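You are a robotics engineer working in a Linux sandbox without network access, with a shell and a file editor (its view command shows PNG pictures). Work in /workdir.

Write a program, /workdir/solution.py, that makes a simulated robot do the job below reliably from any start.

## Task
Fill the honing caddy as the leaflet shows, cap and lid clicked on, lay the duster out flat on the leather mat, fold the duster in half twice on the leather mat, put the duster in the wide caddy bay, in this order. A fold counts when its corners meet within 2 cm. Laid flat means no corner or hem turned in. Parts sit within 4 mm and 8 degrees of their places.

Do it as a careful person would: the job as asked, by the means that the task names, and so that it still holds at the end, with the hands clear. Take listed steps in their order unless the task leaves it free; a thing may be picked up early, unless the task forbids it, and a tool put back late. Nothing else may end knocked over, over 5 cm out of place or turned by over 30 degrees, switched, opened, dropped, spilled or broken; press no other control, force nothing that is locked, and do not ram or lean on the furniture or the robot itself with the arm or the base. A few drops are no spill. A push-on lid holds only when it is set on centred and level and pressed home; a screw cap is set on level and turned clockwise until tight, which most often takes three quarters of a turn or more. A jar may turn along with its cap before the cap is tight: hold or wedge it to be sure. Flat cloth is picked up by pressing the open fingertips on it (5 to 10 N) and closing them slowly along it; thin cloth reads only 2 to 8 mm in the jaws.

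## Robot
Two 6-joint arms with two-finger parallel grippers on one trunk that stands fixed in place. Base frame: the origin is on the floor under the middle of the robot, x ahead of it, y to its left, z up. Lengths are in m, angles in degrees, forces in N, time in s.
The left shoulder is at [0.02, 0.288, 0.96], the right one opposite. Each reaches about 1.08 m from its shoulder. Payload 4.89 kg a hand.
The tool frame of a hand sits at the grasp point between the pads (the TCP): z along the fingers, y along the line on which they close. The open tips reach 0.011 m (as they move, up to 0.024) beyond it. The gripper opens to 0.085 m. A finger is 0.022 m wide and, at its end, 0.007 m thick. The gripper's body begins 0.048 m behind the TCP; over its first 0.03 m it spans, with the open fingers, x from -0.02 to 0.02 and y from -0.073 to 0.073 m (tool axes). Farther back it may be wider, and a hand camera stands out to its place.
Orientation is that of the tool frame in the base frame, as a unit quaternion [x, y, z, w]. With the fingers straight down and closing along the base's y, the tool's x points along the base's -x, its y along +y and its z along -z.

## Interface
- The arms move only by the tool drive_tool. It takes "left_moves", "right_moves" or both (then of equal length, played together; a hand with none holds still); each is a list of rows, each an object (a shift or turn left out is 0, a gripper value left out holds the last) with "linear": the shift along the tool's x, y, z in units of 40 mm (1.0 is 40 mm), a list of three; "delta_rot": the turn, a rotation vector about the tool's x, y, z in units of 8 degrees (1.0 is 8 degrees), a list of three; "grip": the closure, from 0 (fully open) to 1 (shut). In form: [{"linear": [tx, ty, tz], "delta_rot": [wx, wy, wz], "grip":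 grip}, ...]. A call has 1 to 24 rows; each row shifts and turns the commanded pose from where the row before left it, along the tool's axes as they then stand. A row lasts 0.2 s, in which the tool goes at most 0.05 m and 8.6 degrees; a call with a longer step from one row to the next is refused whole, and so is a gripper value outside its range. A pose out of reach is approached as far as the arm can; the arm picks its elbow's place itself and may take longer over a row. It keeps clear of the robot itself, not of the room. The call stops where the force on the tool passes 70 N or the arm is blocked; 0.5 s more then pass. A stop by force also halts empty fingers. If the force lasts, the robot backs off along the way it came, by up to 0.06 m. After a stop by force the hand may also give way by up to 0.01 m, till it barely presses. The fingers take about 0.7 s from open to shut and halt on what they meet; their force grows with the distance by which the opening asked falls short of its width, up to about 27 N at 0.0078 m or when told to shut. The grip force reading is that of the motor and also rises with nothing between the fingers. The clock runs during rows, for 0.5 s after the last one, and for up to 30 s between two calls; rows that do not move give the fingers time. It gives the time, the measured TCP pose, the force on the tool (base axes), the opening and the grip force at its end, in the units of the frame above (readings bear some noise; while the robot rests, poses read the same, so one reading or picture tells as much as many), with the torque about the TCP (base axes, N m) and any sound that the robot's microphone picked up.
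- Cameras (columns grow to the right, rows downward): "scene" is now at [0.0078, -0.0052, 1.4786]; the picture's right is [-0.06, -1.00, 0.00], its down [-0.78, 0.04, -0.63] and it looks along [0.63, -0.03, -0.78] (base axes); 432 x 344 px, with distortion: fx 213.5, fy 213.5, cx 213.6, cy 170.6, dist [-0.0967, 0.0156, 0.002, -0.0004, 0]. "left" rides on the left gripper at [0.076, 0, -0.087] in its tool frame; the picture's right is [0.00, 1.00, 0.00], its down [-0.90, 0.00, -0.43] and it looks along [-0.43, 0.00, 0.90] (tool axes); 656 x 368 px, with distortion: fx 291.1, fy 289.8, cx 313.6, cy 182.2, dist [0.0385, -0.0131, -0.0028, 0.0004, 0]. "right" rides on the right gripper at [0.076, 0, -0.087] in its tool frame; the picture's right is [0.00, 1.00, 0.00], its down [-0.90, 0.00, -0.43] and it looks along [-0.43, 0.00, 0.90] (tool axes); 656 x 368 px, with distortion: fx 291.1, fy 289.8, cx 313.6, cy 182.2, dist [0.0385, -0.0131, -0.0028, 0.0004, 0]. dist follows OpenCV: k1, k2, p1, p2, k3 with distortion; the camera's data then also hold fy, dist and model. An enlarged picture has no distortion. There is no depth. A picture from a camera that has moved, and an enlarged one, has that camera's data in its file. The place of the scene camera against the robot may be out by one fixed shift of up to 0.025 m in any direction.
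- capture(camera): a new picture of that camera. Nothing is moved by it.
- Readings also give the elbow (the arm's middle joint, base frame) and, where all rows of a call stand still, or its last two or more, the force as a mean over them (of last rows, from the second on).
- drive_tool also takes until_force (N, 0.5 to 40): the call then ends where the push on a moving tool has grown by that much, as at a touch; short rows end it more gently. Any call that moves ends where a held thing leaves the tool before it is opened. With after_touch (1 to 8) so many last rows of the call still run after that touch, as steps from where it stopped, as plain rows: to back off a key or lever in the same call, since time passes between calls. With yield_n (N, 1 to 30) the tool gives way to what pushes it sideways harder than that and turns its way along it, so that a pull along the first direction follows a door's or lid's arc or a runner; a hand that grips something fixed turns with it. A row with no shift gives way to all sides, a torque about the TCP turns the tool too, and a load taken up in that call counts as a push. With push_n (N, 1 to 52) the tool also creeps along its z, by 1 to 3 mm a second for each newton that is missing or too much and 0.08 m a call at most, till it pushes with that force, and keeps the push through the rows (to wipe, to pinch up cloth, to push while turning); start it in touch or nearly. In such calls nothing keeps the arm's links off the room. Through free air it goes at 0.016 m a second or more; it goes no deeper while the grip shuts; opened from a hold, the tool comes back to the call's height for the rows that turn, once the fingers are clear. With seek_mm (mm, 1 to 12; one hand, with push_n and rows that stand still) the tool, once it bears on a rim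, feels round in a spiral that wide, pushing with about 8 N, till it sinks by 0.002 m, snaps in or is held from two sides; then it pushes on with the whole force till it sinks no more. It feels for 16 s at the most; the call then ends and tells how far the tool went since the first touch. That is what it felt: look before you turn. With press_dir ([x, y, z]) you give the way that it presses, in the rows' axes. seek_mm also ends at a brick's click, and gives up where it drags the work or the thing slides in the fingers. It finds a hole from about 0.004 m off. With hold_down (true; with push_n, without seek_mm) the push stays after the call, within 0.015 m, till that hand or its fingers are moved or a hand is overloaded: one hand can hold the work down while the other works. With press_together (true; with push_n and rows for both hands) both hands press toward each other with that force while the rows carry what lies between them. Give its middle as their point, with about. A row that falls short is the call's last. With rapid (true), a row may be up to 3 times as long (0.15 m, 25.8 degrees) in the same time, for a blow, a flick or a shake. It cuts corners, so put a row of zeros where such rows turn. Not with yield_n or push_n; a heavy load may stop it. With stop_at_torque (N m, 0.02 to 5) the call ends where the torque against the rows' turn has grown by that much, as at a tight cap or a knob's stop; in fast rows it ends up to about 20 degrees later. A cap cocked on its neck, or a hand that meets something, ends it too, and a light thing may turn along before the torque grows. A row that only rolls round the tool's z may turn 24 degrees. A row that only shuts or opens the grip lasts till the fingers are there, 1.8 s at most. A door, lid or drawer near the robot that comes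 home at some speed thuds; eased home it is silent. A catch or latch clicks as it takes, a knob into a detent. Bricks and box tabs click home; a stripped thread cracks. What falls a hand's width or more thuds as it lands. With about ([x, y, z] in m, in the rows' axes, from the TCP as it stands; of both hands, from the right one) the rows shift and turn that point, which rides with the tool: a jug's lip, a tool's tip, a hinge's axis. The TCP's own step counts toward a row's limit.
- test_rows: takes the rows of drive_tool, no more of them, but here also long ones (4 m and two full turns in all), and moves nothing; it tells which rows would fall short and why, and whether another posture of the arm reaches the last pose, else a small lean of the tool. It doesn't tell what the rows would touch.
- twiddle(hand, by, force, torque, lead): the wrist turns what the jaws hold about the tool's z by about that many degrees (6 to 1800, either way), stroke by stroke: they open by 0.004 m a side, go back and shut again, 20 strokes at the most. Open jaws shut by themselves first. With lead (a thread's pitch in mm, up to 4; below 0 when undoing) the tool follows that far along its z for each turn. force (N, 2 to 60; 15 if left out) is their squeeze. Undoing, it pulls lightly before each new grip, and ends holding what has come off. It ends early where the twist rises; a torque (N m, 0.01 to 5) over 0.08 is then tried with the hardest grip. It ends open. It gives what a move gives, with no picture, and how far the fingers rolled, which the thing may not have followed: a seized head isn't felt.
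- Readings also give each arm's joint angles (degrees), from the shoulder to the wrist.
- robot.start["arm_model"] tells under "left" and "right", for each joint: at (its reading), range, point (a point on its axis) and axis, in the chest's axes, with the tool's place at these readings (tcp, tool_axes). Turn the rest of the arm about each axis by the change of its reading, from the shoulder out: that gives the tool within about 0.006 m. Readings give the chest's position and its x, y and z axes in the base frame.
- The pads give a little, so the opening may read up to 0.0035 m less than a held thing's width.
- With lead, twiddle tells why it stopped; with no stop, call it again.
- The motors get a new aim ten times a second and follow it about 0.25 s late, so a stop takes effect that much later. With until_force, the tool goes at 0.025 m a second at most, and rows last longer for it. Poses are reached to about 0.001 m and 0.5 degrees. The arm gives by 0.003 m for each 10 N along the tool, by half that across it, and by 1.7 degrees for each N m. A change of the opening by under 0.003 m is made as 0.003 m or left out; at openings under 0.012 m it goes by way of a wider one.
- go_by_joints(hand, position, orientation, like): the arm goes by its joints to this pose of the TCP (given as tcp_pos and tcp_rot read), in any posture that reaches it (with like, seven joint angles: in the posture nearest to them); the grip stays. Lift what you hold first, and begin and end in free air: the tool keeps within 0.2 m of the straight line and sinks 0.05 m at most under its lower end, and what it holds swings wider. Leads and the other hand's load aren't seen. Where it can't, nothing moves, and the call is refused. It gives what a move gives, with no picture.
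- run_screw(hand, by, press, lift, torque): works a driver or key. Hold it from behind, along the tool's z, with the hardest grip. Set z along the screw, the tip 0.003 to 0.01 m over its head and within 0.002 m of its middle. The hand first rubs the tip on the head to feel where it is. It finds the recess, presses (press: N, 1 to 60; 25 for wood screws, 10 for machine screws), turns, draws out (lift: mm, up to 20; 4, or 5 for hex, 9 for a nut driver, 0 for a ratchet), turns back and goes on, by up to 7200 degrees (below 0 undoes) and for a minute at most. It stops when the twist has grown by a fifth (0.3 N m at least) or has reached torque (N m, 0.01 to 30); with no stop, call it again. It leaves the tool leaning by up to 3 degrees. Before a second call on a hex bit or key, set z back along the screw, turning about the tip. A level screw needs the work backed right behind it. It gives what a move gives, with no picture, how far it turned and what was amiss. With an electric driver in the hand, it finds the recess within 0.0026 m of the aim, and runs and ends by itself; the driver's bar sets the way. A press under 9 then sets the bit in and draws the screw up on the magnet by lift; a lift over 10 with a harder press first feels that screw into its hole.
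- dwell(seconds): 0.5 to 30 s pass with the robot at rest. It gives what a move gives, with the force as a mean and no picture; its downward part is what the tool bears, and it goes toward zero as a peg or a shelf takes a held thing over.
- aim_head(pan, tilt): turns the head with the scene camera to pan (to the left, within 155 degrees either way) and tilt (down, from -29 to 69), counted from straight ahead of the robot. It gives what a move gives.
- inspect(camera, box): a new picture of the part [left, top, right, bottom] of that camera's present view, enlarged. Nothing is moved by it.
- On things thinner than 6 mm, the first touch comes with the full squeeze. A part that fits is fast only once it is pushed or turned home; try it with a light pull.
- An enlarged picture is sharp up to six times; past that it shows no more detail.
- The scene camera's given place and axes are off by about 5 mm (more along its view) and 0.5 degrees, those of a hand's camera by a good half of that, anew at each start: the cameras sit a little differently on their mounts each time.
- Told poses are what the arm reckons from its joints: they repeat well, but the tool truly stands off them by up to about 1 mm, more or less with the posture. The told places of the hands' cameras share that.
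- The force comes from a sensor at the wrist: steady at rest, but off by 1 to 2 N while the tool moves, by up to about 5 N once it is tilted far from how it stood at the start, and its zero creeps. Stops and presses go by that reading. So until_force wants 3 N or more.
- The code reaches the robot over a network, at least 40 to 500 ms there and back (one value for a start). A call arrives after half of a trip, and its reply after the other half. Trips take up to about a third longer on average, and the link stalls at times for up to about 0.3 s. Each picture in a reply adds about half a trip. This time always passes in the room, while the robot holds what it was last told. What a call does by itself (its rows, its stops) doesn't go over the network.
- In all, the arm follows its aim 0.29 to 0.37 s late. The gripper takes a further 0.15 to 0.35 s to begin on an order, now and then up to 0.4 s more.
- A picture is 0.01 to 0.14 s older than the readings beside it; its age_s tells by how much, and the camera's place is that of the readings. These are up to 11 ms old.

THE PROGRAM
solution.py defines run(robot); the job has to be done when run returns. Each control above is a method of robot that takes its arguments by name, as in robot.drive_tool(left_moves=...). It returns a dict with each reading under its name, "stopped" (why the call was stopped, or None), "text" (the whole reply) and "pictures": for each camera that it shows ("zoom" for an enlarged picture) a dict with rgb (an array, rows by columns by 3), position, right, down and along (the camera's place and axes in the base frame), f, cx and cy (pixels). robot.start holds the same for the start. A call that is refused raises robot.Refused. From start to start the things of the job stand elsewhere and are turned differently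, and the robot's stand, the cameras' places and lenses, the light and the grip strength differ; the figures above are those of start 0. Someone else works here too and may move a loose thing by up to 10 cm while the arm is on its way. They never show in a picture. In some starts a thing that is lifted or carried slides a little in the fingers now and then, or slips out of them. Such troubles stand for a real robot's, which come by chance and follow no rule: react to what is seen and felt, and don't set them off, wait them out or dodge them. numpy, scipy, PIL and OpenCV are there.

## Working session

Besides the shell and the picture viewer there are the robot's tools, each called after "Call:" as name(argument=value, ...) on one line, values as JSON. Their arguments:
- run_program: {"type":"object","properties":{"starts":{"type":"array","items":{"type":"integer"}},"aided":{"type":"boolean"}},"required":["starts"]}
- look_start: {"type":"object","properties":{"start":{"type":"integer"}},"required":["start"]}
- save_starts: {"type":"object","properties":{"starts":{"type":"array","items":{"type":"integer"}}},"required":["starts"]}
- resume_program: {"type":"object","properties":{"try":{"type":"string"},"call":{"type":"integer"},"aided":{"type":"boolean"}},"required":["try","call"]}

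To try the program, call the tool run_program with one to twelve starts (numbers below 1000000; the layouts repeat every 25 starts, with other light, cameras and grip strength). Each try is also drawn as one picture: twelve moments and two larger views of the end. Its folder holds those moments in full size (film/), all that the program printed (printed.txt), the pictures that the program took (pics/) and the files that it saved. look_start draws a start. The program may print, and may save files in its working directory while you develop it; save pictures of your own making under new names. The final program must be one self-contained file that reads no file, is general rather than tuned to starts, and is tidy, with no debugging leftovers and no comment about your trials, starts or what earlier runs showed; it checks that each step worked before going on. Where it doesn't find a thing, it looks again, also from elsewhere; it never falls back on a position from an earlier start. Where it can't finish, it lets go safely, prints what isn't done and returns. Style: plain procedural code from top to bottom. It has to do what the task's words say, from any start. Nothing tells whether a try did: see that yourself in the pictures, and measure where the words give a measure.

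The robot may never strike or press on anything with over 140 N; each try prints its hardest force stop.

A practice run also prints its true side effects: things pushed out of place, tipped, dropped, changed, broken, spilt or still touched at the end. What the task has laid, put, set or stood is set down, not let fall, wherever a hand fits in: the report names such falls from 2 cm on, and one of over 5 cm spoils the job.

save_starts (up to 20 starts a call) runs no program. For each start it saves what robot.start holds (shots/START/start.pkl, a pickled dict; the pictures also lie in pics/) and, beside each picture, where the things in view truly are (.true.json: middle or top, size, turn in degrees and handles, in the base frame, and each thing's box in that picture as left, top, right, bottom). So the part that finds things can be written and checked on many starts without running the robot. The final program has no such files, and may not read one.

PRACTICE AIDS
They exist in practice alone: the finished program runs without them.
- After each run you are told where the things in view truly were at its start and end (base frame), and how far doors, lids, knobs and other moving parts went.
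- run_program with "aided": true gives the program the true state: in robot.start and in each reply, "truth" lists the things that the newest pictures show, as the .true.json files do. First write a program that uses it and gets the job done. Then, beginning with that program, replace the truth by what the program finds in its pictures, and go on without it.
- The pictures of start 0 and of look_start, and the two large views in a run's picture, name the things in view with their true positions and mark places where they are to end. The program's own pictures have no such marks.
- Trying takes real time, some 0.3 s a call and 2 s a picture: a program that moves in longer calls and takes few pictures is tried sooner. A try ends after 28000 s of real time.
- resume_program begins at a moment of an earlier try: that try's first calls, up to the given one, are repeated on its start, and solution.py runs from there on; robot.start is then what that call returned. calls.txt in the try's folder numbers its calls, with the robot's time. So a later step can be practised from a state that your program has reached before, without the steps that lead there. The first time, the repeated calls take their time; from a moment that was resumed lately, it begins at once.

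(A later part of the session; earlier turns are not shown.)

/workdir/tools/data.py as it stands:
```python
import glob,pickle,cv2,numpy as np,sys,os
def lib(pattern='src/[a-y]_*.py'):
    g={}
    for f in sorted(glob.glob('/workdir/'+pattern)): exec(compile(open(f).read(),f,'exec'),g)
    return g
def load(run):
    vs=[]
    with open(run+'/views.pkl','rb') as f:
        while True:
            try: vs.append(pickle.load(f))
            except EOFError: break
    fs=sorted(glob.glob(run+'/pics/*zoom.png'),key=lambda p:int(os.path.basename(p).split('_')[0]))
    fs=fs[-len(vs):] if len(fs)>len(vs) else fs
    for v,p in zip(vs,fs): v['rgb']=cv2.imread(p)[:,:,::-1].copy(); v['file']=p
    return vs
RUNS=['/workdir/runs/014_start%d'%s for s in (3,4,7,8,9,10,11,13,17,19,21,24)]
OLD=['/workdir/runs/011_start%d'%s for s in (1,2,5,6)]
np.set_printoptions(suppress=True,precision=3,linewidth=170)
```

```bash
cd /workdir; cat src/j_cloth_see.py; cat src/b_move.py; cat dev/clothlib.py dev/cloth2.py
```

```text
# ---------------------------------------------------------------- seeing the duster (places count from the mat's middle)

SIDE = 0.24
MAT_HALF, MAT_THICK = 0.153, 0.003
MAT_CORNERS = box_corners(0, (0.14, 0.14, 0))


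def flat(points, height=0.0):
    points = np.asarray(points, float)[..., :2]
    return np.concatenate([points, np.full_like(points[..., :1], height)], -1)


def leftward(way):
    return np.cross(UP, flat(way))


def cloth_map(job, views, middle, level):
    """The duster as seen from straight above, a pixel to the millimetre, or None."""
    origin = flat(middle, level) - [0.28, 0.28, 0]
    grid = apply(job["bench"], origin + flat(np.dstack(np.meshgrid(*[np.arange(560) / 1000] * 2))))
    pixels = [project(view, grid) for view in views]
    clear = np.array([sample(clear_area(view), at) > 0.99 for view, at in zip(views, pixels)])
    yellow = np.array([sample(cloth_patch(view).astype(np.float32), at) > 0.5 for view, at in zip(views, pixels)])
    area = np.all(yellow | ~clear, axis=0) & np.any(yellow & clear, axis=0)
    if area.sum() < 4000:
        return None
    rim = max(cv2.findContours(area.astype(np.uint8), cv2.RETR_EXTERNAL, cv2.CHAIN_APPROX_NONE)[0], key=len)[:, 0]
    whole = ndimage.binary_erosion(clear.any(0), iterations=3)[rim[:, 1], rim[:, 0]].all()
    rim = ndimage.gaussian_filter1d(rim.astype(float), 1.2, axis=0, mode="wrap")
    marks = np.concatenate([[0], np.cumsum(norm(np.diff(rim, axis=0)))])
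    rim = np.column_stack([np.interp(np.arange(marks[-1]), marks, column) for column in rim.T])
    shade = np.array([np.log(sample(view["rgb"], at).mean(2) + 4) for view, at in zip(views, pixels)])
    return {"origin": origin, "area": area, "raised": np.any(yellow & clear, axis=0) & ~area, "shade": shade,
            "rim": origin + flat(rim) / 1000, "whole": whole}


def get_to(job, hand, goal, opening):
    """Takes a hand to the goal, if need be by way of its resting place and with the other hand out of the way."""
    if travel(job, hand, goal, opening, ignore=["duster"]):
        return True
    return travel(job, hand, REST[hand], ignore=["duster"]) and travel(job, hand, goal, opening, ignore=["duster"])


def rest_left(job):
    if norm(tcp(job, "left")[:3, 3] - REST["left"][:3, 3]) > 0.02 and not travel(job, "left", REST["left"], 0.03, ignore=["duster"]):
        travel(job, "right", REST["right"], 0.03, ignore=["duster"])
        travel(job, "left", REST["left"], 0.03, ignore=["duster"])


def see_cloth(job):
    """Looks at the duster from two sides, first where it should lie and then all round; None if it isn't found."""
    bench, around = job["bench"], job["cloth near"]
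    rest_left(job)
    for middle, half in (((around.min(0) + around.max(0)) / 2, np.ptp(around, axis=0) / 2 + 0.03),
                         ((0, -0.15, 0), (0.3, 0.26, 0)), ((0.1, -0.05, 0), (0.35, 0.3, 0))):
        points = apply(bench, box_corners(flat(middle, 0.01), flat(half, 0.01)))
        views = [go_and_look(job, "right", points, 0.27 + half[1], bench[:3, :3] @ (slant, 0.15, -1)) for slant in (-0.2, 0.2)]
        cloth = cloth_map(job, [view for view in views if view], middle, MAT_THICK) if any(views) else None
        if cloth and cloth["whole"]:
            note_heap(job, next(filter(None, views)))
            return cloth
    return None


def near(cloth, point, reach):
    rows, columns = np.ogrid[:560, :560]
    x, y = 1000 * (point - cloth["origin"])[:2]
    return np.hypot(columns - x, rows - y) < 1000 * reach


def creases(cloth):
    """How sharply the brightness changes at each place inside the duster."""
    slopes = [ndimage.gaussian_gradient_magnitude(shade, 1.3) for shade in cloth["shade"]]
    return np.mean(slopes, axis=0) * ndimage.binary_erosion(cloth["area"], iterations=5)


def straight_run(side):
    """How far a stretch of the outline keeps straight, and its way."""
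    length = 25
    while length + 5 < len(side) and np.ptp(side[3:length + 5] @ leftward(unit(side[length + 5] - side[3]))) < 0.003 + length / 30000:
        length += 5
    return length / 1000, unit(side[min(length, 90)] - side[4])


def cloth_corners(cloth):
    """The points of the outline that may be true corners, in their order round it, each with its two hems."""
    rim, found, lines = cloth["rim"], [], creases(cloth)

    def angles(reach):
        before, after = unit(np.roll(rim, reach, 0) - rim), unit(np.roll(rim, -reach, 0) - rim)
        return np.degrees(np.arctan2(np.cross(before, after)[:, 2], (before * after).sum(1))) % 360

    close, wide = angles(6), angles(24)
    blunt = 0.4 * close + 0.6 * wide
    for k in np.flatnonzero((blunt == ndimage.minimum_filter1d(blunt, 51, mode="wrap")) & (blunt < 140)):
        runs, hems = zip(*[straight_run(rim[(k + way * np.arange(245)) % len(rim)]) for way in (-1, 1)])
        inward = unit(rim[k - 24] + rim[(k + 24) % len(rim)] - 2 * rim[k])
        tip = rim[k] - 0.002 * inward
        doubt = lines[near(cloth, tip, 0.04)].sum() / 20 + cloth["raised"][near(cloth, tip, 0.025)].sum() / 200 + max(0, wide[k] - 97) / 15
        found.append({"tip": tip, "inward": inward, "hems": hems, "runs": runs, "angle": wide[k], "at": k, "doubt": doubt})
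    return found


def cloth_square(cloth):
    """The four corners of a duster that lies more or less foursquare, by their order along and across the bench."""
    angle = wrap(cv2.minAreaRect((1000 * cloth["rim"][:, :2]).astype(np.float32))[2], 90)
    return np.array([[cloth["rim"][np.argmax(cloth["rim"] @ turn(UP, angle) @ (u, v, 0))] for v in (-1, 1)] for u in (-1, 1)])


def sides_of(square):
    """The lengths of the two sides that run along the bench, and of the two that run across it."""
    return norm(square[1] - square[0]), norm(square[:, 1] - square[:, 0])


def share_shown(cloth):
    return cloth["area"].sum() / (1000 * SIDE) ** 2


def lies_as(cloth, length, width, slack):
    """Whether the duster lies on the mat as a full rectangle of this size."""
    lengths, widths = sides_of(cloth_square(cloth))
    return (max(*abs(lengths - length), *abs(widths - width)) < slack and np.abs(cloth["rim"][:, :2]).max() < MAT_HALF
            and abs(share_shown(cloth) * SIDE ** 2 - length * width) < slack * (length + width) / 2)


# ---------------------------------------------------------------- moving

def note(job, reply):
    job["now"] = reply
    job["heard"].append(reply["text"].lower())
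    return reply


def tcp(job, hand):
    now = job["now"]
    return pose(now[hand + "_tcp_pos"], Rotation.from_quat(now[hand + "_tcp_rot"]).as_matrix())


def gap(job, hand):
    return job["now"][hand + "_finger_gap"]


def force(job, hand):
    return np.array(job["now"][hand + "_contact_force"])


def closure(opening):
    return float(np.clip(1 - opening / 0.085, 0, 1))


def row_between(A, B):
    return {"linear": (A[:3, :3].T @ (B[:3, 3] - A[:3, 3]) / 0.04).tolist(),
            "delta_rot": (turn_between(A, B) / 8).tolist()}


def drive(job, paths, step=0.04, spin=8.0, openings=None, rest=0, **options):
    """Takes each hand through its list of poses in straight lines; tells why it stopped early."""
    last = {hand: tcp(job, hand) for hand in paths}
    rows = {hand: [] for hand in paths}
    for goals in zip(*paths.values()):
        goals = dict(zip(paths, goals))
        count = int(max(1, *(np.ceil(max(norm(T[:3, 3] - last[hand][:3, 3]) / step,
                                         norm(turn_between(last[hand], T)) / spin))
                             for hand, T in goals.items())))
        for hand, T in goals.items():
            stops = [blend(last[hand], T, k / count) for k in range(count + 1)]
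            rows[hand] += [row_between(A, B) for A, B in zip(stops, stops[1:])]
        last = goals
    for hand in paths:
        rows[hand] += [{"linear": [0, 0, 0]} for _ in range(rest)]
        if openings and hand in openings:
            rows[hand][0]["grip"] = closure(openings[hand])
    for first in range(0, len(rows[hand]), 24):
        moves = {hand + "_moves": rows[hand][first:first + 24] for hand in paths}
        reply = note(job, job["robot"].drive_tool(**moves, **options))
        if reply["stopped"]:
            return reply["stopped"]
    return None


def grip(job, hand, opening):
    note(job, job["robot"].drive_tool(**{hand + "_moves": [{"grip": closure(opening)}, {"linear": [0, 0, 0]}]}))
    return gap(job, hand)


def joints_of(job, hand):
    return np.delete(np.array(job["now"][hand + "_joint angles"], float), 2)


def other(hand):
    return "left" if hand == "right" else "right"


def arm_balls(hand, joints, opening):
    T, links = place_arm(hand, joints)
    return np.vstack([links, moved_balls(T, gripper_balls(round(opening, 3)))])


def sweep(stops):
    """Joint angles in small steps through a list of postures."""
    legs = [np.linspace(a, b, 2 + int(np.max(np.abs(b - a) / [2.5, 2.5, 5, 6, 6, 8])))[1:] for a, b in zip(stops, stops[1:])]
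    return np.vstack(legs)


def find_route(job, hand, goal, opening, solids, load=None):
    """Tool poses that lead to the goal clear of the room, the things and the other arm, or None."""
    here, there = joints_of(job, hand), solve_arm(hand, goal, spare=0)
    if there is None:
        return None
    mate = arm_balls(other(hand), joints_of(job, other(hand)), gap(job, other(hand)))
    mate = mate[mate[:, 3] > 0.005]

    def room(joints):
        balls = arm_balls(hand, joints, opening)
        if load is not None:
            balls = np.vstack([balls, moved_balls(place_arm(hand, joints)[0], load)])
        return min(distance_to(solids, balls), distance_between(balls[::2], mate) - 0.01)

    def raised(joints, by):
        return joints - by * np.array([0, 1.3, -0.6, 0.7, 0, 0])

    ends = min(room(here), room(there))
    best, best_path = min(0.002, ends - 0.002), None
    for first, last in sorted(itertools.product((0, 3, 7, 13, 21), repeat=2), key=sum):
        path = sweep([here, raised(here, first), raised(there, last), there])
        if np.any(path < JOINT_LOW - 3) or np.any(path > JOINT_HIGH + 3):
            continue
        least = np.inf
        for joints in path[np.argsort(np.arange(len(path)) % 4, kind="stable")]:
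            least = min(least, room(joints))
            if least <= best:
                break
        if least > best:
            best, best_path = least, path
        if best > min(0.02, ends - 0.002) and best_path is not None:
            break
    if best_path is None:
        return None
    return [place_arm(hand, joints)[0] for joints in best_path[:-1]] + [goal]


def thinned(start, path, step, spin):
    """The path redrawn as poses that lie one full row apart."""
    path = [start] + path
    lengths = [max(norm(B[:3, 3] - A[:3, 3]) / step, norm(turn_between(A, B)) / spin, 1e-6) for A, B in zip(path, path[1:])]
    marks = np.concatenate([[0], np.cumsum(lengths)])
    places = np.interp(np.linspace(0, marks[-1], int(marks[-1]) + 2)[1:-1], marks, np.arange(len(path)))
    return [blend(path[int(k)], path[int(k) + 1], k % 1) for k in places] + [path[-1]]


def travel(job, hand, goal, opening=None, load=None, ignore=(), rest=1):
    """Takes a hand through free air to the goal; tells whether it got there."""
    width = gap(job, hand) if opening is None else opening
    path = find_route(job, hand, goal, width, obstacles(job, ignore), load)
    if path is None:
        return False
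    pace = 1.0 if load is not None else 1.8
    path = thinned(tcp(job, hand), path, 0.046 * pace, 8.0 * pace)
    drive(job, {hand: path}, step=0.049 * pace, spin=8.5 * pace, rest=rest, rapid=pace > 1,
          openings=None if opening is None else {hand: opening})
    return norm(tcp(job, hand)[:3, 3] - goal[:3, 3]) < 0.008 and norm(turn_between(tcp(job, hand), goal)) < 4

U, V = np.eye(3)[:2]
def own(job): return apply(inverse(job['bench']), job['robot'].truth['duster']['own_corners'])
def state(job, tag=''):
    if 'duster' not in job['robot'].truth: return log('CLOTH', tag)
    d = job['robot'].truth['duster']; c = own(job)
    log('CLOTH', tag, str(mm(c).round().astype(int).tolist()).replace(' ', ''), 'sides', mm(norm(c - np.roll(c, -1, 0))).round().astype(int), d['lies_open'], 'top', mm(d['top_z'] - .743), 'real', round(time.time() - _t0))
def jaws(job, hand): return look(job, hand, apply(tcp(job, hand), box_corners((0, 0, .03), (.02, .09, .05))))
def resumed(robot):
    job = new_job(robot); job.update(pickle.loads(SNAP)); return job
def after(name, then):
    f = globals()[name]
    def g(*a, **k):
        r = f(*a, **k); then(r, *a); return r
    globals()[name] = g
def before(name, first):
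    f = globals()[name]
    def g(*a, **k):
        first(*a); return f(*a, **k)
    globals()[name] = g
after('see_cloth', lambda r, job, *a: state(job, 'area %.2f %s' % (share_shown(r), mm(sides_of(cloth_square(r))).ravel().round().astype(int)) if r else 'NOT SEEN'))
after('pinch', lambda r, job, poses, *a: log('PINCH', mm(r), *['%s %.1f' % (h[0], 1000 * gap(job, h)) for h in poses]))
after('plan_lay', lambda r, job, *a: log('PLAN', r[1], r[0] and {h: mm(fingertips(job, p[0])).round().tolist() for h, p in r[0].items()}))
before('trail', lambda job, *a: (look(job, 'scene', apply(job['bench'], box_corners((0, 0, .12), (.12, .15, .12)))), state(job, 'hang')))
before('unpinch', lambda job, *a: (jaws(job, 'right'), state(job, 'down')))
for _n in ('lay', 'stretch', 'fold_once', 'fold_again', 'toss'): traced(_n)
def experiment(robot):
    job = new_job(robot); get_to_know(job); pick = int(abs(job['bench'][0, 3]) * 1e5) % 3
    cloth = lay_out(job)
    if not cloth: return
    for _ in range(2):
        if fold_once(job, cloth_square(cloth)): break
    cloth = see_cloth(job); inset = (.013, .03, .05)[pick]; log('INSET', inset)
    fold_again(job, cloth_square(cloth), inset); see_cloth(job)
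```

```bash
cd /workdir; cat dev/hook.py; cat tools/seq.py tools/pic.py tools/ed.py tools/lg.sh tools/build.sh; cat dev/t_reach.py dev/t_corner.py dev/t_lay.py
```

```text
# ---- development hooks
import pickle, time, sys, traceback
np.set_printoptions(suppress=True, precision=1, linewidth=200)
_t0 = time.time(); _depth = [0]; _R = []
def log(*a):
    with open('log.txt', 'a') as f: print('#%d' % (_R[0].n if _R else 0), ' ' * _depth[0] + ' '.join(str(x) for x in a), file=f)
def mm(v): return (np.array(v) * 1000).round(1)
class Spy:
    def __init__(self, robot):
        self.r = robot; self.start = robot.start; self.Refused = robot.Refused; self.truth = {}; self.n = 0; self.see(robot.start); _R[:] = [self]
        if len(self.start.get('pictures') or {}) < 3:
            self.start = dict(robot.dwell(seconds=0.5)); self.start['pictures'] = {c: robot.capture(camera=c)['pictures'][c] for c in ('scene', 'left', 'right')}
    def see(self, reply):
        for t in reply.get('truth') or []: self.truth[t['name']] = t
    def __getattr__(self, name):
        def call(**k):
            self.n += 1
            r = getattr(self.r, name)(**k); self.see(r)
            extra = [l for l in r['text'].split('\n') if l and not l.startswith(('time', 'left_', 'right_', 'chest', 'head', 'left joints', 'right joints', 'taken')) and 'times; it has' not in l]
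            extra = ' | '.join(extra).replace("the force on the tool changed by as much as was asked; the commanded pose now lies on the row's line, as far along as the tool got", 'touch').replace('; the commanded pose is now the measured one', '')[:250]
            if name != 'inspect':
                hs = [h for h in ('left', 'right') if h + '_moves' in k]
                log('.', r.get('time'), {a: b for a, b in k.items() if 'moves' not in a and b}, *['%s%d %s F%s g%.1f' % (h[0], len(k[h + '_moves']), mm(r[h + '_tcp_pos']), np.array(r[h + '_contact_force']), 1000 * r[h + '_finger_gap']) for h in hs], ('!! ' + extra) if extra else '')
            return r
        return call
_look = look
def look(job, camera, points=None, margin=1.1):
    v = _look(job, camera, points, margin)
    r = job['robot']; v['n'] = r.n
    with open('views.pkl', 'ab') as f:
        pickle.dump(dict({k: x for k, x in v.items() if k in ('camera', 'f', 'centre', 'told', 'pose', 'hands', 'n', 'paint')}, truth=dict(r.truth), by=[sys._getframe(k).f_code.co_name for k in (1, 2)],
                         job={k: (dict(x) if isinstance(x, dict) else x) for k, x in job.items() if k not in ('robot', 'now', 'heard')}, now={k: x for k, x in job['now'].items() if k not in ('pictures', 'truth', 'arm_model')}), f)
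    return v
def traced(name, show=None):
    if name not in globals(): return
    f = globals()[name]
    def g(*a, **k):
        if show is None: log('>', name, *[x for x in a if isinstance(x, str)])
        _depth[0] += 1; t = time.process_time()
        try: r = f(*a, **k)
        finally: _depth[0] -= 1
        try: log('<', name, show(r, *a, **k) if show else (r if isinstance(r, (bool, np.bool_, str, type(None))) else 'ok'), '(%.0fs cpu)' % (time.process_time() - t) if time.process_time() - t > 2 else '')
        except Exception as e: log('< show failed', name, repr(e))
        return r
    globals()[name] = g
def _tl(T): j = solve_arm('right', T, 0); return '%d/b%d/r%d' % (np.degrees(np.arccos(-T[2, 2].clip(-1, 1))) + .5, j[2], j[5])
def _d(A, B): return '%s %s' % (mm(B[:3, 3] - A[:3, 3]), A[:3, :3] @ turn_between(A, B))
for _n in ('seat_part', 'take', 'insert', 'press_on', 'set_down', 'swing_caddy', 'fetch_early', 'survey', 'find_bench', 'get_to_know', 'find_caddy', 'put_aside', 'check_seat', 'check_caddy', 'lay_out', 'fold', 'stow', 'spread'): traced(_n)
traced('plan_step', lambda r, *a: r[0] and '%s cost %.1f %s -> %s' % (r[1], r[0]['cost'], _tl(r[0]['from'] @ r[0]['grasp']), _tl(r[0]['to'] @ r[0]['grasp'])))
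_NAMES = {'brush': 'brass wire brush', 'bottle': 'honing oil bottle', 'pot': 'polishing paste pot', 'cap': 'nozzle cap', 'lid': 'paste pot lid', 'caddy': 'honing caddy', 'mat': 'leather mat'}
def _off(job, name, T):
    t = job['robot'].truth.get(_NAMES.get(name, name))
    return 'TRUE off %s tilt %s' % (mm(t['centre'] - apply(T, SHAPES[name]['middle'])), t['tilt']) if t else ''
traced('held_as_seen', lambda r, job, view, name, held: _d(held, r) + _off(job, name, tcp(job, 'right') @ held))
_has = held_as_seen
def held_as_seen(job, view, name, held):
    with open('held.pkl', 'ab') as f: pickle.dump((view['n'], name, held), f)
    return _has(job, view, name, held)
traced('caddy_by_dots', lambda r, job, view, c, *a: '%d dots %s' % (r[1], _d(c @ pose(DOTS.mean(0)), r[0] @ pose(DOTS.mean(0)))))
traced('calibrate', lambda r, *a: '%s z %.1f' % (_d(np.eye(4), r[0]), r[1][2, 3] * 1000))
traced('find_parts', lambda r, job, *a: 'missing %s' % [n for n in SEATS if n not in job['things']])
_fit = fit
def fit(job, views, name, T, *a, **k):
    r = _fit(job, views, name, T, *a, **k); by = sys._getframe(1).f_code.co_name
    if by not in ('search', 'find_parts'): log('fit', by, name, _d(T, r[0]), 'match %.2f seen %.2f' % r[1:])
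    return r
_travel = travel
def travel(*a, **k):
    r = _travel(*a, **k)
    if not r: log('!! travel failed', a[1], mm(a[2][:3, 3]))
    return r
_run = run
def run(robot):
    robot = Spy(robot)
    try: (globals().get('experiment') or _run)(robot)
    except Exception: print(traceback.format_exc()[-700:]); log(traceback.format_exc())
    print('calls', robot.n, 'real', round(time.time() - _t0), 'cpu', round(time.process_time()))
import sys; sys.path.insert(0,'/workdir/tools')
from data import *
globals().update(lib())
# seq.py px_per_mm run... : one row of top views (2nd of each see_cloth pair) per run; label = action that led to it
k=float(sys.argv[1]); rows=[]; R=int(os.environ.get('R',165)); lo,hi=map(int,os.environ.get('N','1,12').split(','))
for a in sys.argv[2:]:
    vs=[v for v in load('/workdir/runs/'+a) if 'see_cloth' in v['by']]; vs=[v for v,w in zip(vs,vs[1:]+[{'n':1e9}]) if w['n']-v['n']>2]
    L=[(int(l.split()[0][1:]),l) for l in open('/workdir/runs/%s/log.txt'%a) if l[0]=='#']; ims=[]; last=0
    for v in vs:
        lab=' '.join(('neat' if 'PLAN True' in l else 'rough' if 'PLAN False {' in l else l.split('<')[1].split()[0][:9]+('!' if 'False' in l else '') if '<' in l and any(w in l for w in('stretch','fold','stow','lay False','toss')) else '') for n,l in L if last<=n<v['n']).split(); last=v['n']
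        B=v['job']['bench']; g=flat(np.dstack(np.meshgrid(np.arange(-R,R,1/k),np.arange(R,-R,-1/k)))/1000,.004)
        im=sample(v['rgb'].astype(np.float32),project(v,apply(B,g)))[:,:,::-1]; im=np.clip(im*215/np.percentile(im[...,2],97),0,255).astype(np.uint8).copy()
        if 'duster' in v['truth']:
            for j,p in enumerate(apply(inverse(B),v['truth']['duster']['own_corners'])*1000): cv2.circle(im,(int((p[0]+R)*k),int((R-p[1])*k)),3,[(0,0,255),(255,0,0),(0,255,0),(255,255,255)][j],1)
        cv2.putText(im,'%s #%d %s'%(a[9:],v['n'],' '.join(lab)),(2,10),0,.38,(255,255,255),1); ims.append(im)
    rows.append(ims[lo:hi] if hi else ims[lo:])
n=max(map(len,rows)); cv2.imwrite('/workdir/pics/m1.png',np.vstack([np.hstack(r+[0*im]*(n-len(r))) for r in rows]))
import sys; sys.path.insert(0,'/workdir/tools')
from data import *
# pic.py cols height run sel... ; sel = call number or name of the calling function
os.system("rm -f /workdir/pics/m1.png"); ims=[]; c,H=int(sys.argv[1]),int(sys.argv[2]); W=H*16//9+2
for a in sys.argv[3:]:
    if a[0]=='0' and '_' in a or 'start' in a: vs=load('/workdir/runs/'+a); run=a; continue
    for v in vs:
        if str(v['n']) in a.split(',') or set(a.split(','))&set(v['by']) or a=='all':
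            im=v['rgb'][:,:,::-1]; im=cv2.resize(im,(int(im.shape[1]*H/im.shape[0]),H),interpolation=cv2.INTER_AREA); im=np.pad(im,((0,0),(0,W-im.shape[1]),(0,0)))
            cv2.putText(im,'%s #%d'%(run[4:],v['n']),(3,13),0,.45,(255,255,255),1); ims.append(im)
while len(ims)%c: ims.append(0*ims[0])
cv2.imwrite('/workdir/pics/m1.png',np.vstack([np.hstack(ims[k:k+c]) for k in range(0,len(ims),c)]))
def sub(f,a,b):
    f='/workdir/'+f; s=open(f).read(); assert s.count(a)==1,(f,a,s.count(a)); open(f,'w').write(s.replace(a,b))
def between(f,a,b,new):
    f='/workdir/'+f; s=open(f).read(); i=s.index(a); j=s.index(b,i) if b else len(s); open(f,'w').write(s[:i]+new+s[j:])
#!/bin/bash
for r in "$@"; do echo "== $r"; grep -E -v '^#[0-9]* +\. [^!]*$' /workdir/runs/$r/log.txt | grep -v ': touch$' | cut -c1-${W:-170}; done
#!/bin/bash
# build.sh [dev files...] ; no args = clean
cd /workdir; cat src/*.py "$@" > solution.py; python -c "
import ast;exec(compile(open('solution.py').read(),'s','exec'),{})"; python -m pyflakes solution.py 2>/dev/null | grep -v redefinition | head
import sys; sys.path.insert(0,'/workdir/tools')
from layouts import truth
from data import *
globals().update(lib())
JOBS=[]
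for s in range(25):
    T=truth(s); B=pose(np.array(T['leather mat']['top'])-.003*UP,turn(UP,-45)); c=T['honing caddy']
    job={'bench':B,'things':{'mat':B,'caddy':pose(np.array(c['centre'])-.015*UP,turn(UP,c['yaw']))},'heap':[]}
    for n in SEATS: job['things'][n]=seat_of(job,n)
    JOBS.append(job)
if __name__=='__main__':
  for name,stops in (('neat',[(0,.21,.7),(-0.17, 0.18, 0.5), (-0.16, 0.15, 0.5), (-0.03, 0.045, 1.0), (0.033, 0.025, 1.3), (0.028, 0.011, 1.3)]),('rough',[(0,.26,.7),(0.13, 0.24, 1.0), (0.12, 0.19, 1.0), (-0.01, 0.07, 0.7), (-0.1, 0.02, 0.5)]),('fold',[(0,.003,0),(0.02, 0.115, 0.2), (0.09, 0.115, 0.5), (0.04, 0.075, 0.7), (-0.04, 0.012, 1.2)])):
    for sp in (.15,.18,.21,.23): print(name,sp,[sum(is_clear(j,abreast(j,[s],sp),.03) for j in JOBS) for s in stops])
import sys; sys.path.insert(0,'/workdir/tools')
from data import *
globals().update(lib())
def sights(run):
    vs=[v for v in load('/workdir/runs/'+run) if 'see_cloth' in v['by']]
    for a,b in zip(vs,vs[1:]):
        if b['n']-a['n']==2:
            for v in (a,b): v['rgb']=v['rgb'].astype(np.float32)
            job=b['job']; own=apply(inverse(job['bench']),b['truth']['duster']['own_corners'])
            cloth=cloth_map(job,[a,b],own.mean(0),.003 if own[:,1].mean()>-.15 else .001)
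            if cloth and cloth['whole']: yield job,[a,b],cloth,own
def draw_cloth(job,views,cloth,own):
    grid=apply(job['bench'],cloth['origin']+flat(np.dstack(np.meshgrid(*[np.arange(560)/1000]*2))))
    im=sample(views[0]['rgb'],project(views[0],grid))[:,:,::-1]; im=np.clip(im*215/np.percentile(im[...,2],99),0,255).astype(np.uint8)[::-1].copy()
    px=lambda p:tuple((((p-cloth['origin'])[:2]*[1000,-1000]).round().astype(int)+[0,559]).tolist())
    for k,p in enumerate(own): cv2.circle(im,px(p),5,[(0,0,255),(255,0,0),(0,255,0),(255,255,255)][k],1)
    cv2.putText(im,'#%d %.2f'%(views[1]['n'],cloth['area'].sum()/57600),(125,135),0,.45,(255,255,255),1)
    return im,px
def sheet(ims,c=5):
    while len(ims)%c: ims.append(0*ims[0])
    cv2.imwrite('/workdir/pics/m1.png',np.vstack([np.hstack(ims[k:k+c]) for k in range(0,len(ims),c)]))
if __name__=='__main__':
  ims=[];F=[]
  for run in sys.argv[1:]:
    for job,vs,cloth,own in sights(run):
      im,px=draw_cloth(job,vs,cloth,own)
      for c in cloth_corners(cloth):
        d=norm((own-c['tip'])[:,:2]).min()
        for h,r in zip(c['hems'],c['runs']): cv2.line(im,px(c['tip']),px(c['tip']+min(r,.1)*h),(255,255,0),1)
        F.append((1000*d,c['close'],c['angle'],c['raised'],c['creased'],1000*min(c['runs']),1000*max(c['runs'])))
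      ims.append(im[120:440,120:440])
  sheet(ims); F=np.array(F).round().astype(int)
  for sel in (F[:,0]<9,(F[:,0]>=9)&(F[:,0]<25),(F[:,0]>=25)&(F[:,2]<115)):
    print(sel.sum(),' '.join(','.join(map(str,f[1:6])) for f in sorted(F[sel].tolist(),key=lambda f:f[1])))
import sys,time; sys.path.insert(0,'/workdir/dev')
from t_corner import *
ims=[]
for run in sys.argv[1:]:
    for job,vs,cloth,own in sights(run):
      im,px=draw_cloth(job,vs,cloth,own); job['things']={k:pose(T[:3,3],Rotation.from_matrix(T[:3,:3]).as_matrix()) for k,T in job['things'].items() if k in ('mat','caddy')}
      for c in cloth_corners(cloth): cv2.putText(im,'%.1f'%c['doubt'],px(c['tip']),0,.4,(255,255,255),1)
      t=time.time(); paths,neat=plan_lay(job,cloth,lambda:0); print(vs[1]['n'],bool(paths),neat,'%.1fs'%(time.time()-t),end=' | ')
      for h,p in (paths or {}).items():
        T=inverse(job['bench'])@p[0]; col=(0,0,255) if h=='right' else (255,0,0)
        cv2.line(im,px(apply(T,(0,-.036,.024))),px(apply(T,(0,.036,.024))),col,2); cv2.line(im,px(apply(T,(0,0,.024))),px(apply(T,(.015,0,.024))),col,1); cv2.circle(im,px(apply(T,(0,0,-.05))),3,col,-1)
      ims.append(im[120:440,120:440])
sheet(ims)
```

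```bash
cd /workdir; N=0,9 python tools/seq.py 0.55 024_start0 024_start2 024_start3 024_start5 024_start6 024_start8; grep -E 'CLOTH|PINCH|PLAN' runs/024_start11/log.txt | cut -c1-220
```

```text
#21  CLOTH area 0.43 [ 93 139 221 174] [[32,-228,14],[2,-278,6],[-197,-331,2],[-78,-140,4]] sides [ 59 206 225 141] 0.44 top 52.0 real 65
#21  PLAN False {'left': [-137.0, -324.0, 0.0], 'right': [-58.0, -197.0, -5.0]}
#31   PINCH 2.0 l 2.3 r 2.0
#34   CLOTH hang [[9,-108,90],[8,123,97],[27,129,232],[21,-112,212]] sides [231 136 242 123] 0.16 top 260.0 real 259
#36   CLOTH down [[55,-108,7],[43,127,5],[-72,128,5],[-61,-112,4]] sides [235 115 240 116] 0.66 top 33.0 real 292
#43  CLOTH area 0.73 [177 164 245 236] [[55,-108,7],[43,127,6],[-71,128,5],[-63,-115,6]] sides [235 115 243 119] 0.69 top 20.0 real 324
#55  CLOTH area 0.75 [178 163 243 244] [[65,-112,6],[115,127,6],[5,145,6],[-54,-91,6]] sides [244 112 243 121] 0.72 top 20.0 real 382
#67  CLOTH area 0.75 [180 162 246 246] [[110,-119,4],[115,127,6],[5,130,5],[-15,-114,6]] sides [246 110 245 124] 0.72 top 19.0 real 440
#79  CLOTH area 0.75 [181 162 246 246] [[110,-119,4],[115,127,6],[5,130,5],[-15,-114,6]] sides [246 110 245 124] 0.72 top 19.0 real 495
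#91  CLOTH area 0.75 [181 162 246 245] [[110,-119,4],[115,127,6],[5,130,5],[-15,-114,6]] sides [246 110 245 124] 0.72 top 19.0 real 543
#103  CLOTH area 0.75 [182 162 245 246] [[110,-119,4],[115,127,6],[5,130,5],[-15,-114,6]] sides [246 110 245 124] 0.72 top 19.0 real 596
#103  PLAN True {'left': [53.0, 120.0, 3.0], 'right': [49.0, -102.0, 3.0]}
#114   PINCH 2.0 l 2.3 r 2.0
#117   CLOTH hang [[25,-124,193],[21,120,187],[0,119,55],[0,-120,56]] sides [244 134 239 139] 0.16 top 231.0 real 770
#119   CLOTH down [[58,-120,4],[52,118,5],[-119,123,4],[-116,-122,4]] sides [238 171 245 174] 0.69 top 30.0 real 807
#126  CLOTH area 0.79 [184 206 244 233] [[62,-121,4],[60,117,4],[-119,121,4],[-111,-125,4]] sides [238 179 246 173] 0.77 top 32.0 real 835
#126  PLAN True {'left': [-108.0, 61.0, 3.0], 'right': [58.0, 63.0, 3.0]}
#137   PINCH 2.0 l 2.0 r 2.3
#140   CLOTH hang [[8,-117,53],[34,-99,183],[25,94,190],[-3,95,56]] sides [134 193 137 212] 0.15 top 229.0 real 1012
#142   CLOTH down [[-104,-152,4],[69,-88,14],[59,91,5],[-118,93,4]] sides [185 179 177 246] 0.62 top 32.0 real 1058
```

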